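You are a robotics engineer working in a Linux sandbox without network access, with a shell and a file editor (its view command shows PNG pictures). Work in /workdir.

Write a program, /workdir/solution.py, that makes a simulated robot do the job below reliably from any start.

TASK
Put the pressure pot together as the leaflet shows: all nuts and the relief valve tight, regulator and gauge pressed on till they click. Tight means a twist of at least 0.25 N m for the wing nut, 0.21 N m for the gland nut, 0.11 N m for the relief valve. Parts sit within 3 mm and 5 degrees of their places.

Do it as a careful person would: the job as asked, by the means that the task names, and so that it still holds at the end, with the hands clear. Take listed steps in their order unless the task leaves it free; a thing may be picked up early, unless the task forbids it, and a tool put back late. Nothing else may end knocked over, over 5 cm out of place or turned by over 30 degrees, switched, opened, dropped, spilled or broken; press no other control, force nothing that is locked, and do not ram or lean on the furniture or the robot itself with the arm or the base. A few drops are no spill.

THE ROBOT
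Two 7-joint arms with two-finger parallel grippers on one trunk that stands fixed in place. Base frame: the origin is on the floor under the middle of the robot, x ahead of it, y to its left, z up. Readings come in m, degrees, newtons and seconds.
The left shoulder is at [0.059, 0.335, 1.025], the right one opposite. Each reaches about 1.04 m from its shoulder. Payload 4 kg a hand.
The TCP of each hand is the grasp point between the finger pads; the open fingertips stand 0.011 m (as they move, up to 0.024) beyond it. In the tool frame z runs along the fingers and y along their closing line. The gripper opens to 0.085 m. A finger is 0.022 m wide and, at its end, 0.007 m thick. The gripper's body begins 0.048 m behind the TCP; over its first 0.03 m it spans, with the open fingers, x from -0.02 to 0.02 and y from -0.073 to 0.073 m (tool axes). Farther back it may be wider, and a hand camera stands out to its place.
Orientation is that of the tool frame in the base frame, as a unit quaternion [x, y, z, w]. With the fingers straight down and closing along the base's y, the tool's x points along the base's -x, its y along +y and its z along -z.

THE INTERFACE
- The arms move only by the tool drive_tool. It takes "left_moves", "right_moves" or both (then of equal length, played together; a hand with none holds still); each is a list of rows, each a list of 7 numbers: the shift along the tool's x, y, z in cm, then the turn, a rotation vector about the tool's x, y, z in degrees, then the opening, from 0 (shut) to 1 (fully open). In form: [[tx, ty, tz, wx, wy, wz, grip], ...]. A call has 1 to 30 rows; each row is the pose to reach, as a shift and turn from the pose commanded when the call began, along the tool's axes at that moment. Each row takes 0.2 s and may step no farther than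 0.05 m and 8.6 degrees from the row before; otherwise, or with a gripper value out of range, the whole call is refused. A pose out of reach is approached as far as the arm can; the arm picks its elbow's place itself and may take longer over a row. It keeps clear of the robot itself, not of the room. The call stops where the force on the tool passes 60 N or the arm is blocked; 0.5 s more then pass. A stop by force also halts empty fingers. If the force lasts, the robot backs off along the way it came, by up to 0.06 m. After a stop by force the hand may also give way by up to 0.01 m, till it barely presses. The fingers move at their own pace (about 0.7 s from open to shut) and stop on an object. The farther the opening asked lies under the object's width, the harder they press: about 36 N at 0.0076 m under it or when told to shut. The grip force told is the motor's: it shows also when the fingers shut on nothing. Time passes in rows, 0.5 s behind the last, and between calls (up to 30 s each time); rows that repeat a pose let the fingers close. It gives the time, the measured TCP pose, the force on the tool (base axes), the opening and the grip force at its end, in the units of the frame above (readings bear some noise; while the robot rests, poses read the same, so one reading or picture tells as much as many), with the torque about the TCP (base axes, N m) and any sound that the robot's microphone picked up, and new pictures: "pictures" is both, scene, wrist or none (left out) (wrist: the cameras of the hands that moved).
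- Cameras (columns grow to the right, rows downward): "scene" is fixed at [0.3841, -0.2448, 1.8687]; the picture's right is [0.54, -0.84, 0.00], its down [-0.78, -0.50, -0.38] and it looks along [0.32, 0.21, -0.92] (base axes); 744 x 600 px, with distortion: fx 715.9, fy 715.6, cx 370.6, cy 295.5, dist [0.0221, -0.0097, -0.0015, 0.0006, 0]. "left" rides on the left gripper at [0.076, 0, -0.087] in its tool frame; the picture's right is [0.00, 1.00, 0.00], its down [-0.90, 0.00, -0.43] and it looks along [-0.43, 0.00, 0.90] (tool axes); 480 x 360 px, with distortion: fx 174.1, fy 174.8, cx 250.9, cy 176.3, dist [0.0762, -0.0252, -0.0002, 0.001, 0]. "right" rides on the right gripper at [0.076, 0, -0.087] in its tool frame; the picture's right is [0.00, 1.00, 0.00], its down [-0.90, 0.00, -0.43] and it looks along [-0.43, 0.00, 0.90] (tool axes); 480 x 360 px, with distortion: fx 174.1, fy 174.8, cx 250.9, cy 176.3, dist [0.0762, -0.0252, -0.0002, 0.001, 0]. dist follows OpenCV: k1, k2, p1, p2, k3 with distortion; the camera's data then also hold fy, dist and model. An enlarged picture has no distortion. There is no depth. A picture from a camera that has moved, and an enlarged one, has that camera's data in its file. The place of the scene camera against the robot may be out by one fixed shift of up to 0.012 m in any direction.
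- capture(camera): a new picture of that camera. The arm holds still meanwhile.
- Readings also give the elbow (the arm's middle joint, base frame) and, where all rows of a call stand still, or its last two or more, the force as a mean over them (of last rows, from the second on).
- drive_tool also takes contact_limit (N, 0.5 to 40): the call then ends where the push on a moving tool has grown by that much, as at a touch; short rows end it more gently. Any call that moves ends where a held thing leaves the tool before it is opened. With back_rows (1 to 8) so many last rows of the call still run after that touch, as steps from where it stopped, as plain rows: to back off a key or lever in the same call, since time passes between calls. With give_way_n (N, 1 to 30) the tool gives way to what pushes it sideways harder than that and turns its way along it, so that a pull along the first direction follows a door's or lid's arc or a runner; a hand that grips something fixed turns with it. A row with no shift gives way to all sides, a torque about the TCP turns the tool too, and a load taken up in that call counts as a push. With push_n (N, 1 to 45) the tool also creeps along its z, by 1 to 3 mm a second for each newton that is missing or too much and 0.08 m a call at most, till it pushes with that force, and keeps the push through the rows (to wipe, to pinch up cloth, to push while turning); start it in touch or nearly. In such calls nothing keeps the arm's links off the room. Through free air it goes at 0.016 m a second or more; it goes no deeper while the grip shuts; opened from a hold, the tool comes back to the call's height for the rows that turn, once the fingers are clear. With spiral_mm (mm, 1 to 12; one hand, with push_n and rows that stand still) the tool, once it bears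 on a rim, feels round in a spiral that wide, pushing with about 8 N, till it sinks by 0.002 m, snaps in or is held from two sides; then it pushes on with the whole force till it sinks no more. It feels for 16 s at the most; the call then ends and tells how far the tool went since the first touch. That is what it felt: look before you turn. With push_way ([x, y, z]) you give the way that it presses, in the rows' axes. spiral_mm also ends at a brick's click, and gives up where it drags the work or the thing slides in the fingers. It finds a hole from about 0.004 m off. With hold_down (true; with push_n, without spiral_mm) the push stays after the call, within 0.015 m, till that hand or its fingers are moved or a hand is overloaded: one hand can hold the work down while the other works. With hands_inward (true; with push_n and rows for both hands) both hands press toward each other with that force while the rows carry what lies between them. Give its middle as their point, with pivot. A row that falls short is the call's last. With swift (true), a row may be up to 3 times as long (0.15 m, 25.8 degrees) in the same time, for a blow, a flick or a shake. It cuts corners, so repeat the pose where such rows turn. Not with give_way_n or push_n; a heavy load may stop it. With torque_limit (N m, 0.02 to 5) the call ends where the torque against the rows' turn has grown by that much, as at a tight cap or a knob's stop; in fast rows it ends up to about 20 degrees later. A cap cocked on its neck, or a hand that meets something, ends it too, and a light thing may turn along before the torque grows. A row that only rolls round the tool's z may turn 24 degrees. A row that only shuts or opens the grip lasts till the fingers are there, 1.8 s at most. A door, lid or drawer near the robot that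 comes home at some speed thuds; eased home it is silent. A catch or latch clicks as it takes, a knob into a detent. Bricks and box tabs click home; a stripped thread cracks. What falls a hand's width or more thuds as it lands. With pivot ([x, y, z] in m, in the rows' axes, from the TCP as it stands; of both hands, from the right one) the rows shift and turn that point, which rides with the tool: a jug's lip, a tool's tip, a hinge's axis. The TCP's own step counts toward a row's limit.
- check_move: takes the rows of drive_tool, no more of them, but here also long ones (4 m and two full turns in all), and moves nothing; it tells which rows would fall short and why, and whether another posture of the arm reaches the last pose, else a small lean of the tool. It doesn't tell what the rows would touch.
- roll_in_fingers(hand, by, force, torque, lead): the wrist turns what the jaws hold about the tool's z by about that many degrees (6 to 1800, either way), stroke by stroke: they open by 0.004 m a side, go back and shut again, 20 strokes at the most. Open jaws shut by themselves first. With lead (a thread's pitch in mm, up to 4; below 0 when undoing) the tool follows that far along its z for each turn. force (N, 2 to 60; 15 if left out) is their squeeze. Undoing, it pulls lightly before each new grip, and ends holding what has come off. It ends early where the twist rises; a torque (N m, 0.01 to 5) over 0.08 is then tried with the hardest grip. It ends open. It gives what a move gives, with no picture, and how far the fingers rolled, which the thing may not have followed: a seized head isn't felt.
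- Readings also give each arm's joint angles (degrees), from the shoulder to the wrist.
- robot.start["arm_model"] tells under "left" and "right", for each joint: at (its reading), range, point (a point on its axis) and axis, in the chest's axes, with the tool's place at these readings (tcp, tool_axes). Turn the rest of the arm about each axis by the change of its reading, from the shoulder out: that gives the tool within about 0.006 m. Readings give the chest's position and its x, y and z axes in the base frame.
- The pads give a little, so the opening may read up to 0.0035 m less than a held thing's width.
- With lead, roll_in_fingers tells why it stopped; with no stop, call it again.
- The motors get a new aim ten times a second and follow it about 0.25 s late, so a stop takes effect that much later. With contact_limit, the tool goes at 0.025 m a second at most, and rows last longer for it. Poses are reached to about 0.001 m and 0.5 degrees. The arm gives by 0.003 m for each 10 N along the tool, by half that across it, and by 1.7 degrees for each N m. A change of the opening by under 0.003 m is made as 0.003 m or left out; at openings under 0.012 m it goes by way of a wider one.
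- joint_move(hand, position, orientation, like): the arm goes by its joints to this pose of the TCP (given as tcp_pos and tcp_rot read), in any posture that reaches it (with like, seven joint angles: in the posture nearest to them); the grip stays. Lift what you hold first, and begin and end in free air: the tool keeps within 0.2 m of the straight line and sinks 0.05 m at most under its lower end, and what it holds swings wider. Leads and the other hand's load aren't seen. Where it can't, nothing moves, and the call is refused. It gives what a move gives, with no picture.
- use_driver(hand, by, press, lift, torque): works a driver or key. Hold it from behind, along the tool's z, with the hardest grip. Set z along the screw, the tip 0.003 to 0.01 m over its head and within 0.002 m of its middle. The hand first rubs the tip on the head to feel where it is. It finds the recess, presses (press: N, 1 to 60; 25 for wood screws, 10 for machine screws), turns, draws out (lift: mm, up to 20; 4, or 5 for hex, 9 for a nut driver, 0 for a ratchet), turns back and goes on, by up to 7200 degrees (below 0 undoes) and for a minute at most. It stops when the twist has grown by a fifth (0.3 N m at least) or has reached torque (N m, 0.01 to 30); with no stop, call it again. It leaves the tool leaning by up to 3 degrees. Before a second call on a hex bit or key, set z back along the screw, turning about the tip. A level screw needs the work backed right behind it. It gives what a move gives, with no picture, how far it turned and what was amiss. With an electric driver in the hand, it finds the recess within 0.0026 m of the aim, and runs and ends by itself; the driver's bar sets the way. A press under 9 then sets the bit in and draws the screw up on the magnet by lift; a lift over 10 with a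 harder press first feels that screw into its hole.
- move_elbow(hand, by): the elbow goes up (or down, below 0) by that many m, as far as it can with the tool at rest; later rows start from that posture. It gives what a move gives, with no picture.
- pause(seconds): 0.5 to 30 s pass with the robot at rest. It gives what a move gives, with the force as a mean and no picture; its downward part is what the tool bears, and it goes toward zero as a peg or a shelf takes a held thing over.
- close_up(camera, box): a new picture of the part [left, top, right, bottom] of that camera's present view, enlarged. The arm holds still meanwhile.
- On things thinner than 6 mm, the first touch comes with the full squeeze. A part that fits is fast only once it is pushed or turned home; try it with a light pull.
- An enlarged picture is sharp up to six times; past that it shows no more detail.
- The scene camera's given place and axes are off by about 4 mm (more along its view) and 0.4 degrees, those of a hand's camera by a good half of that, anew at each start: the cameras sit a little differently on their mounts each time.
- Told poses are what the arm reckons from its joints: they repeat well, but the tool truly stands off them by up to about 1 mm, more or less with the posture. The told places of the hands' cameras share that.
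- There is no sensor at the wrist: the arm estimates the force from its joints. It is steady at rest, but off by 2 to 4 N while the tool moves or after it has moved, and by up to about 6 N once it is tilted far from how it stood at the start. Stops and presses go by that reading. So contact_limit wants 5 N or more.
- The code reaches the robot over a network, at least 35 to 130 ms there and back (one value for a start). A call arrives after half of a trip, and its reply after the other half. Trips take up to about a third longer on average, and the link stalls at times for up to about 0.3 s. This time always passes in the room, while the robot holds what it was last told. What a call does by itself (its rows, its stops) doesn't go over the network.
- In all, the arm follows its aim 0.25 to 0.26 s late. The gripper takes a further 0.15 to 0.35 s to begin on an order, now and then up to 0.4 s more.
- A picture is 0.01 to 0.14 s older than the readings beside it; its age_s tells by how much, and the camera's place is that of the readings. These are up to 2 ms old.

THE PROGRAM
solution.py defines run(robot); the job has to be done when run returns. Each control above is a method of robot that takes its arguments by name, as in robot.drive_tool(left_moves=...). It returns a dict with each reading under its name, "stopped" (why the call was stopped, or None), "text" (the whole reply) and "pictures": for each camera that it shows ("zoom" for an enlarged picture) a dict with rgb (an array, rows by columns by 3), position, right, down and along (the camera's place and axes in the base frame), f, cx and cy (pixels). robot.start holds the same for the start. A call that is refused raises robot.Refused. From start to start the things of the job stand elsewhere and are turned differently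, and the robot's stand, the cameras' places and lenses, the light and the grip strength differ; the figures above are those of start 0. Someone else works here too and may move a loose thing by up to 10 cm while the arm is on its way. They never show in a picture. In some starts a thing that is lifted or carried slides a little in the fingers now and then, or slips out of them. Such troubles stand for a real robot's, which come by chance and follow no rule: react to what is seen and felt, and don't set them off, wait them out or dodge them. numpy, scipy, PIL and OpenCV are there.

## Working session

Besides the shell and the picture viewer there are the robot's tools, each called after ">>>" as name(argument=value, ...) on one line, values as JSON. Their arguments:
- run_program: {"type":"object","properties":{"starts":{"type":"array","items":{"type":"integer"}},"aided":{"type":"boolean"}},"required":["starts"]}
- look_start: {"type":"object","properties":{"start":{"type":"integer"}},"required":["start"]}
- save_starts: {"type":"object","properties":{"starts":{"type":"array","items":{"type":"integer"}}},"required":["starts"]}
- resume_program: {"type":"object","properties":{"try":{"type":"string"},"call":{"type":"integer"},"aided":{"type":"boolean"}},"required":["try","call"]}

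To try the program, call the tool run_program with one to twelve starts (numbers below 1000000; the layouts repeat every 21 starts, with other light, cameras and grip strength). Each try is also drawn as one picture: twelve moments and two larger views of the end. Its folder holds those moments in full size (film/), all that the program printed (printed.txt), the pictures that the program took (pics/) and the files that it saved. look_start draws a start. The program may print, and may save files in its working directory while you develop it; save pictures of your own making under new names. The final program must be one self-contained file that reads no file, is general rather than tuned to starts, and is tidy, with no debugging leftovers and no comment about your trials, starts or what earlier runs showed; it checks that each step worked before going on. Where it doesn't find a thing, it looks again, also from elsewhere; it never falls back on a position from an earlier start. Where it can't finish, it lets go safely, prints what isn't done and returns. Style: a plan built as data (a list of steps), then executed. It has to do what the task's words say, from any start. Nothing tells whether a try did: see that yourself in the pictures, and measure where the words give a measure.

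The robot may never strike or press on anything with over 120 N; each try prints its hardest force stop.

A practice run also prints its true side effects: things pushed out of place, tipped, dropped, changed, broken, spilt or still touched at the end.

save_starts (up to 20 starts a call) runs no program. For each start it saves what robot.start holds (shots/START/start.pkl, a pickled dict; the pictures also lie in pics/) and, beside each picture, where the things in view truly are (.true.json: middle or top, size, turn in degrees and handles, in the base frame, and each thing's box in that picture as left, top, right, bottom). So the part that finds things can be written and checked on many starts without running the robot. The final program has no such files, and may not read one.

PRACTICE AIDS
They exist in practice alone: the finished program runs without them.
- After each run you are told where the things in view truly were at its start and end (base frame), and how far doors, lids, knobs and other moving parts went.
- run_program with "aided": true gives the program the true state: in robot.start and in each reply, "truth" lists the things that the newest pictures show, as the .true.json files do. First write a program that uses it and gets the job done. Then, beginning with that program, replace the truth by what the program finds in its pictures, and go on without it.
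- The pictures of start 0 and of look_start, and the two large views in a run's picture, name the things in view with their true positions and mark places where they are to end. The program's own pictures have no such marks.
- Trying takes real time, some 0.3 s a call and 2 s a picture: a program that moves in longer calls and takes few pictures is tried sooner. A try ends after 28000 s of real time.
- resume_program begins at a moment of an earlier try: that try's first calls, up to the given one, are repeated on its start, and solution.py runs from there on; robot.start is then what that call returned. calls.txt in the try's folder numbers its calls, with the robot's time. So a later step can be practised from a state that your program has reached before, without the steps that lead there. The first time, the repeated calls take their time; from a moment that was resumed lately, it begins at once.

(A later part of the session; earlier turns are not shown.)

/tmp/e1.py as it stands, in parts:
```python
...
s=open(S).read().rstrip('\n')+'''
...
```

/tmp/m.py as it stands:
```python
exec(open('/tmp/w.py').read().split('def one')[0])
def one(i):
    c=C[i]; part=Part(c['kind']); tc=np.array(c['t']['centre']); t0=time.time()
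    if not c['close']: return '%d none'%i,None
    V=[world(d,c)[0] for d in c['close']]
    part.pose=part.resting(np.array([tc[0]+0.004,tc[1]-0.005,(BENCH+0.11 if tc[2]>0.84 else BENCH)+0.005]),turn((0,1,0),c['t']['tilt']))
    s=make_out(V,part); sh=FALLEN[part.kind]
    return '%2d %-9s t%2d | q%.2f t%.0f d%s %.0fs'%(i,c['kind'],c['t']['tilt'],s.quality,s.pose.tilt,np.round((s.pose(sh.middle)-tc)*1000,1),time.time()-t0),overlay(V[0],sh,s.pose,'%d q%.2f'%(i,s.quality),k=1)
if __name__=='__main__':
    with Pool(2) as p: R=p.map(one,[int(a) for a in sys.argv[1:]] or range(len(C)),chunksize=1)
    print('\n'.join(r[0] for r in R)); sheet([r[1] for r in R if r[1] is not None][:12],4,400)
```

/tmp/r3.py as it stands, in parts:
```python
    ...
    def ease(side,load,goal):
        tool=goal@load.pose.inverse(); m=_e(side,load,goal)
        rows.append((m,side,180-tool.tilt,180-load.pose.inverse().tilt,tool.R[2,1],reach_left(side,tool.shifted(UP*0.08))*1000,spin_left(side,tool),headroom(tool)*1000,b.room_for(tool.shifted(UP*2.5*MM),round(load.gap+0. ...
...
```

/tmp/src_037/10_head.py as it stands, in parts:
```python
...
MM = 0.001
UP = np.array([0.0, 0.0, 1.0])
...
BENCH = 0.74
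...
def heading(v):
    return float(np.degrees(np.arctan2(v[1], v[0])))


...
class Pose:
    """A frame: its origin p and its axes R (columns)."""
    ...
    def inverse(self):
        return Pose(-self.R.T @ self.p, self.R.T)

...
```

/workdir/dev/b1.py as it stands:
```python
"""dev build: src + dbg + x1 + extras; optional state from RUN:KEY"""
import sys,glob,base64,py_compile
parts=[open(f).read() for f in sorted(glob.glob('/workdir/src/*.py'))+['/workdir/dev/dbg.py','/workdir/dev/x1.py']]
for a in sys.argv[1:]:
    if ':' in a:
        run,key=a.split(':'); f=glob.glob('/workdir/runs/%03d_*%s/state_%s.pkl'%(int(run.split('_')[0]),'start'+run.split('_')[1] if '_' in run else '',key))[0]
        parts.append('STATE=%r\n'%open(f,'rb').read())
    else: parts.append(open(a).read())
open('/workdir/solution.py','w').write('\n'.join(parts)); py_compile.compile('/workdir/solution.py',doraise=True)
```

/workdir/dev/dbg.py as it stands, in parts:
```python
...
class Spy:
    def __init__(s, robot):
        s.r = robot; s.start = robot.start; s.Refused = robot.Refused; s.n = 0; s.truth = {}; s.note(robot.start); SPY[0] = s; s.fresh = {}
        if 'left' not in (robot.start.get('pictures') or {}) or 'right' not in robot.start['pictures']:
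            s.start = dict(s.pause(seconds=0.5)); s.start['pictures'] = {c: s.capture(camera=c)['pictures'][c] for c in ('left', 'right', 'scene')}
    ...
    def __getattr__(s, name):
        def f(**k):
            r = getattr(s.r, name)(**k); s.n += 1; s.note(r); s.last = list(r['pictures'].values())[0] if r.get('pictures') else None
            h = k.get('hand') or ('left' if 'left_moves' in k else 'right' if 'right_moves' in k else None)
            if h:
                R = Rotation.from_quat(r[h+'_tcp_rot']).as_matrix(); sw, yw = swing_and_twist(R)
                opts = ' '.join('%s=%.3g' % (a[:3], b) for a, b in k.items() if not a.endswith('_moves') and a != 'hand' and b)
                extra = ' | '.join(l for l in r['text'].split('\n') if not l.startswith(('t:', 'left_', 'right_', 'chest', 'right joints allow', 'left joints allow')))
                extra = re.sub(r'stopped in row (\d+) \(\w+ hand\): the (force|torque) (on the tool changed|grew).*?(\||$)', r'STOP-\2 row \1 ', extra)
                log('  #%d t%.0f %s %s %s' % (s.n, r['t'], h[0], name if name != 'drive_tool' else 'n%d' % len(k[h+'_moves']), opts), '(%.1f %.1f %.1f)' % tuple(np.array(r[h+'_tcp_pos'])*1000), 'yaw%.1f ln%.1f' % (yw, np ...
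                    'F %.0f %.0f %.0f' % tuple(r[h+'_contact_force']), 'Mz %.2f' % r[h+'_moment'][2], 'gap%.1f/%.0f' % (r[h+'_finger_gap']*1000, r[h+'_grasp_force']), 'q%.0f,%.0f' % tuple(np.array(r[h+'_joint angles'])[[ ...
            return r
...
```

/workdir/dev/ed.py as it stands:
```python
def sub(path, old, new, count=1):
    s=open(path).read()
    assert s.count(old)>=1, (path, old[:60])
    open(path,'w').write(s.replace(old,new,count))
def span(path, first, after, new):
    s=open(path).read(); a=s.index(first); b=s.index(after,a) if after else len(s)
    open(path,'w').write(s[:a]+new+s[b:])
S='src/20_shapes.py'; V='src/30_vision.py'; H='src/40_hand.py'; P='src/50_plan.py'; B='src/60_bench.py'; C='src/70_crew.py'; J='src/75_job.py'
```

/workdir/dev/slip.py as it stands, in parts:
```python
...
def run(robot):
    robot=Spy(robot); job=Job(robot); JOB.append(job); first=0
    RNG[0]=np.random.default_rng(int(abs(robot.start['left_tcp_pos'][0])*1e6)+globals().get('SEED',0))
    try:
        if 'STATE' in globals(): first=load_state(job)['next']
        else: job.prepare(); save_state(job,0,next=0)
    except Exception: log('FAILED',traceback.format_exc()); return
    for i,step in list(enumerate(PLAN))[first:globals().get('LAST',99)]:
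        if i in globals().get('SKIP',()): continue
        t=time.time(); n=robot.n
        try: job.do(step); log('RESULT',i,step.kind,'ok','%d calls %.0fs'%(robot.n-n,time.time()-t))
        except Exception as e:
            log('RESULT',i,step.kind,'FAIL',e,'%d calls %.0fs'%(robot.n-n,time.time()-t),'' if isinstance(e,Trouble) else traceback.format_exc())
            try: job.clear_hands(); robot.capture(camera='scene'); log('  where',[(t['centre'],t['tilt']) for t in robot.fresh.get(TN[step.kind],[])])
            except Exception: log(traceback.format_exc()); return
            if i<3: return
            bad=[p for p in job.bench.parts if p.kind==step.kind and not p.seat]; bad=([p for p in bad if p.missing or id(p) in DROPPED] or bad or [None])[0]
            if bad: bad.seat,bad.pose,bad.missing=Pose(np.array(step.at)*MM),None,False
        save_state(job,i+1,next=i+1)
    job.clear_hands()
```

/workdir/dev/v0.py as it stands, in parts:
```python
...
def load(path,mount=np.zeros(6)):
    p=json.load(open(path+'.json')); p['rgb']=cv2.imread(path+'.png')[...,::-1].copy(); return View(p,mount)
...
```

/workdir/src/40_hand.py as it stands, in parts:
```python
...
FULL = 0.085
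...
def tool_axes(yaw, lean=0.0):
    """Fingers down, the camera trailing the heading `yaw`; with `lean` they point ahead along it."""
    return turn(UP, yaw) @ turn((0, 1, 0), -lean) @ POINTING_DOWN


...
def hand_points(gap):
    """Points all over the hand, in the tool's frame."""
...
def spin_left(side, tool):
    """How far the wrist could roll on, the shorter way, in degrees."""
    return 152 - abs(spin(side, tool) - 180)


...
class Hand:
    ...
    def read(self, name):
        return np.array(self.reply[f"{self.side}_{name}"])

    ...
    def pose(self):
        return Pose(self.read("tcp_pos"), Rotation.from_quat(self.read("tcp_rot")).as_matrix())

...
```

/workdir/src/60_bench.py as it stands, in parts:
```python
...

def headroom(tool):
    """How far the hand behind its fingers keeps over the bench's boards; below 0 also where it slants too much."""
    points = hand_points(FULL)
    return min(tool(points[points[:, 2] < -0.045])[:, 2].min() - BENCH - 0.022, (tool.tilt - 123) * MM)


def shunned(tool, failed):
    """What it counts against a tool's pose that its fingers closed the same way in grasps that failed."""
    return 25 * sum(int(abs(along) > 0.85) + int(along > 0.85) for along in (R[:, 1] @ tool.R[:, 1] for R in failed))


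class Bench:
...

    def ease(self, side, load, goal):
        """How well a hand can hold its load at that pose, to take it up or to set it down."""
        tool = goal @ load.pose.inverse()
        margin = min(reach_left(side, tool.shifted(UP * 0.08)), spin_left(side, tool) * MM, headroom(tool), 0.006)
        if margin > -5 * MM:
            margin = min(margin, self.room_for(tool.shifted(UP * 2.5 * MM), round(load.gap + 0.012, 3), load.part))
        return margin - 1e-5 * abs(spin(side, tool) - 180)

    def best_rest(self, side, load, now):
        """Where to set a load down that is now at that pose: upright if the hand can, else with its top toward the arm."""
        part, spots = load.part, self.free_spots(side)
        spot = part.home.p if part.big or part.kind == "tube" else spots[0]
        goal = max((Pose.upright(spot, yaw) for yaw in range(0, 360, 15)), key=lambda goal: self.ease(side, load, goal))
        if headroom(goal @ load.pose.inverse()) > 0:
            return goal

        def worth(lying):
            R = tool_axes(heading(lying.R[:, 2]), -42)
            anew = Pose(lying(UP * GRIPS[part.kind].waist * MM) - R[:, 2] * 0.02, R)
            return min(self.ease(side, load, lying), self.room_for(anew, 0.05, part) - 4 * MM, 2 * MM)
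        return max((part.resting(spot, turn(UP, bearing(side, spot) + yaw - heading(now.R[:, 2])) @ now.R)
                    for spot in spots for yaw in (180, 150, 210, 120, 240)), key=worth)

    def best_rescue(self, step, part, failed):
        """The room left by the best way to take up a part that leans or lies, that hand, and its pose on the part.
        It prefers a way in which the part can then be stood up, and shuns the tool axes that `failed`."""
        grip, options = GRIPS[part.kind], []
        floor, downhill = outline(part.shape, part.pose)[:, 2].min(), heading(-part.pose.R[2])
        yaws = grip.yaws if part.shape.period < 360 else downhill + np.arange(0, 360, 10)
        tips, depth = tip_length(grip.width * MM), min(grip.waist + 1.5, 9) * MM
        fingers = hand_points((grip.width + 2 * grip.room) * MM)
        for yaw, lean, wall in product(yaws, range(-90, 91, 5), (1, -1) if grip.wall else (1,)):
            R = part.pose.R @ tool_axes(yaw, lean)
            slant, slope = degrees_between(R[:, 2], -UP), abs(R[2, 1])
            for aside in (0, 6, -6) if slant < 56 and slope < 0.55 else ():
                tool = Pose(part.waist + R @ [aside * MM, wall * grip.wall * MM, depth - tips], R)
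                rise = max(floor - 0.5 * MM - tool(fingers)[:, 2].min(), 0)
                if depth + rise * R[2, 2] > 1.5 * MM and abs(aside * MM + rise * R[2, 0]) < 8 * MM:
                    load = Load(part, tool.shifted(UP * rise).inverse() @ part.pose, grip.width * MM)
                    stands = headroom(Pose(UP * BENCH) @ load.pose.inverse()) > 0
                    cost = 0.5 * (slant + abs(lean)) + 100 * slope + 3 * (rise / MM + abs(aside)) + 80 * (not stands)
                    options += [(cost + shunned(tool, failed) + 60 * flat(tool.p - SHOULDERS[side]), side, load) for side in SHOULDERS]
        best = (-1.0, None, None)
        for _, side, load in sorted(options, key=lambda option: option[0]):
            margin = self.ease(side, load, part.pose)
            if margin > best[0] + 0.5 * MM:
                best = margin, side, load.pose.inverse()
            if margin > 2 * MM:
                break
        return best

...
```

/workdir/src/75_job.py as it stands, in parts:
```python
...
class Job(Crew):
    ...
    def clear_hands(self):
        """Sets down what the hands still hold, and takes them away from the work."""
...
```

```bash
cd /workdir; cat > /tmp/e.py <<'E'
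exec(open('dev/ed.py').read())
span(B,"def headroom(tool):","def shunned",'''def headroom(tool, over=0.022):
    """How far the hand behind its fingers keeps above what stands that far `over` the bench; below 0 also where it slants too much."""
    points = hand_points(FULL)
    return min(tool(points[points[:, 2] < -0.045])[:, 2].min() - BENCH - over, (tool.tilt - 123) * MM)


''')
sub(B,"def ease(self, side, load, goal):","def ease(self, side, load, goal, over=0.006):")
sub(B,"spin_left(side, tool) * MM, headroom(tool), 0.006)","spin_left(side, tool) * MM, headroom(tool, over), 0.006)")
sub(B,"if headroom(goal @ load.pose.inverse()) > 0:","if headroom(goal @ load.pose.inverse(), 0.006) > 0:")
sub(B,"headroom(Pose(UP * BENCH) @ load.pose.inverse()) > 0","headroom(Pose(UP * BENCH) @ load.pose.inverse(), 0.006) > 0")
sub(B,"margin = self.ease(side, load, part.pose)","margin = self.ease(side, load, part.pose, 0.016)")
sub(B,"tool_axes(heading(lying.R[:, 2]), -42)","tool_axes(heading(lying.R[:, 2]), -48)")
sub('dev/slip.py',"        t=time.time(); n=robot.n\n","        t=time.time(); n=robot.n; robot.limit=n+300\n")
sub('dev/slip.py',"        except Exception as e:\n","        except Exception as e:\n            robot.limit=1e9\n")
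sub('dev/slip.py',"    job.clear_hands()\n","    robot.limit=1e9; job.clear_hands()\n")
sub('dev/dbg.py',"s.n = 0;","s.n = 0; s.limit = 1e9;")
sub('dev/dbg.py',"            r = getattr(s.r, name)(**k);","            if s.n > s.limit and name == 'close_up': raise TimeoutError('too many calls')\n            r = getattr(s.r, name)(**k);")
E
python3 /tmp/e.py; tail -22 dev/slip.py | grep -n limit | cut -c1-120; export OMP_NUM_THREADS=1 OPENBLAS_NUM_THREADS=1; (python3 /tmp/r2.py 77 9 10 11 12 13; python3 /tmp/r2.py 78 9 10 11 12 13 ) > /tmp/o.txt; grep -c "ok" /tmp/o.txt; grep -v " ok" /tmp/o.txt; grep "t88.*t88" /tmp/o.txt; python3 /tmp/m.py > /tmp/o2.txt; cut -c1-70 /tmp/o2.txt | awk '{printf "%s   ", $0; if (NR%2==0) print ""}'
```

```text
11:        t=time.time(); n=robot.n; robot.limit=n+300
14:            robot.limit=1e9
22:    robot.limit=1e9; job.clear_hands()
84
140 tube      (627 127) az 107: pot->(635 0) NO ROOM -7
140 valve     (608 245) az  93: NO ROOM -6
142 valve     (638 202) az -86: pot->(660 0) NO ROOM -6
137 valve     (592 175) az  84: NO ROOM -8
138 gauge     (554 164) az 176: pot->(660 -24) NO ROOM -6
139 gland nut (566 283) az-178: NO ROOM -5
 0 washer    t 0 | q0.74 t0 d[-1.1  0.1  0.1] 11s    1 washer    t 0 | q0.85 t0 d[-0.4  0.5  0.3] 7s   
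 2 washer    t 0 | q0.87 t0 d[-0.5  0.4  0.4] 7s    3 wing nut  t 0 | q0.82 t0 d[-0.8  1.  -0.5] 6s   
 4 washer    t 1 | q0.80 t0 d[ 0.3  0.5 -0.4] 9s    5 washer    t 0 | q0.90 t0 d[-0.5  0.  -0.4] 6s   
 6 washer    t 0 | q0.92 t0 d[-0.1 -0.1 -0.7] 6s    7 wing nut  t 0 | q0.83 t0 d[-0.2  0.3 -1. ] 5s   
 8 wing nut  t27 | q0.71 t28 d[-0.7 -0.7 -0.8] 4s    9 wing nut  t 0 | q0.84 t0 d[ 0.4  0.6 -1.3] 4s   
10 tube      t88 | q0.69 t90 d[-1.2 -0.7  0.5] 7s   11 gland nut t 0 | q0.83 t0 d[-0.5  0.2 -0.5] 5s   
12 valve     t 1 | q0.65 t0 d[ 0.2  0.4 -0.9] 5s   13 gauge     t63 | q0.60 t63 d[-0.4  0.6 -0.7] 7s   
14 regulator t90 | q0.69 t90 d[ 5.4 -1.5  2.6] 9s   15 washer    t 0 | q0.87 t0 d[ 0.8 -0.2  0.9] 6s   
16 washer    t 0 | q0.81 t0 d[ 0.5 -0.5  0.5] 6s   17 washer    t 0 | q0.86 t0 d[ 0.2 -0.1  0.2] 8s   
18 wing nut  t 0 | q0.76 t0 d[ 0.6 -0.1  0.1] 4s   19 wing nut  t 0 | q0.78 t0 d[ 0.4 -0.1 -0.1] 5s   
20 wing nut  t90 | q0.78 t0 d[ 23.6 -25.2   2.5] 5s   21 tube      t88 | q0.69 t86 d[0.7 0.7 2.7] 10s   
22 gland nut t 0 | q0.84 t0 d[ 0.3 -0.1  0.8] 6s   23 valve     t90 | q0.71 t91 d[0.5 0.2 0.7] 8s   
24 gauge     t90 | q0.72 t90 d[ 0.4 -1.  -0.3] 9s   25 none   
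26 washer    t 0 | q0.66 t0 d[0.3 0.3 0.3] 13s   27 washer    t 0 | q0.82 t0 d[-0.3 -0.2  0.6] 8s   
28 washer    t 0 | q0.79 t0 d[ 0.2 -0.2  0.7] 7s   29 wing nut  t 0 | q0.81 t0 d[ 0.2  0.3 -0.2] 5s   
30 wing nut  t 0 | q0.78 t0 d[-0.4  0.1  1.2] 4s   31 wing nut  t 4 | q0.80 t0 d[ 0.   0.7 -0.2] 5s   
32 tube      t88 | q0.70 t88 d[ 0.8 -0.3  2.1] 10s   33 gland nut t 0 | q0.85 t0 d[-0.6 -0.3  0.4] 6s   
34 valve     t 0 | q0.78 t0 d[0.2 0.1 0.3] 7s   35 gauge     t 0 | q0.04 t0 d[  2.9 -20.2  26.1] 8s   
36 regulator t90 | q0.68 t91 d[ 5.1 -3.3  3.8] 10s   37 washer    t 0 | q0.85 t0 d[-0.4  1.2  0.4] 7s   
38 washer    t 0 | q0.83 t0 d[ 0.1  0.3 -0.1] 12s   39 washer    t 0 | q0.80 t0 d[-0.9  0.2  0.4] 10s   
40 wing nut  t 0 | q0.63 t0 d[-0.  -0.2 -0.1] 5s   41 wing nut  t 0 | q0.77 t0 d[ 0.   0.6 -0.5] 4s   
42 tube      t 0 | q0.90 t0 d[-0.   1.2  0.4] 9s   43 gland nut t18 | q0.74 t18 d[0.2 0.7 0.3] 5s   
44 valve     t90 | q0.69 t92 d[-0.3  0.8  0.4] 7s   45 gauge     t 0 | q0.94 t0 d[-0.5  0.7  0.5] 8s   
46 none   47 washer    t 0 | q0.92 t0 d[ 0.7 -0.5  0.8] 6s   
48 washer    t12 | q0.92 t12 d[-0.1 -0.5  2.1] 5s   49 washer    t 0 | q0.86 t0 d[ 0.6 -0.1  1.7] 4s   
50 wing nut  t 0 | q0.84 t0 d[ 0.2 -0.1  0.3] 3s   51 wing nut  t 0 | q0.69 t0 d[ 0.6 -0.2  0.6] 5s   
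52 wing nut  t 0 | q0.63 t0 d[ 0.4 -0.5  0.2] 3s   53 tube      t88 | q0.70 t88 d[-1.  -0.4  1.7] 8s   
54 gland nut t 0 | q0.75 t0 d[-0.8  0.3  0.7] 5s   55 valve     t90 | q0.76 t91 d[-0.5 -0.7  1.1] 6s   
56 gauge     t 0 | q0.74 t0 d[-0.8 -0.1  0.5] 7s   
```

```bash
cd /workdir; python3 dev/b1.py dev/slip.py && rm -rf dev/src_038 && cp -r src dev/src_038
```

```text
(no output)
```

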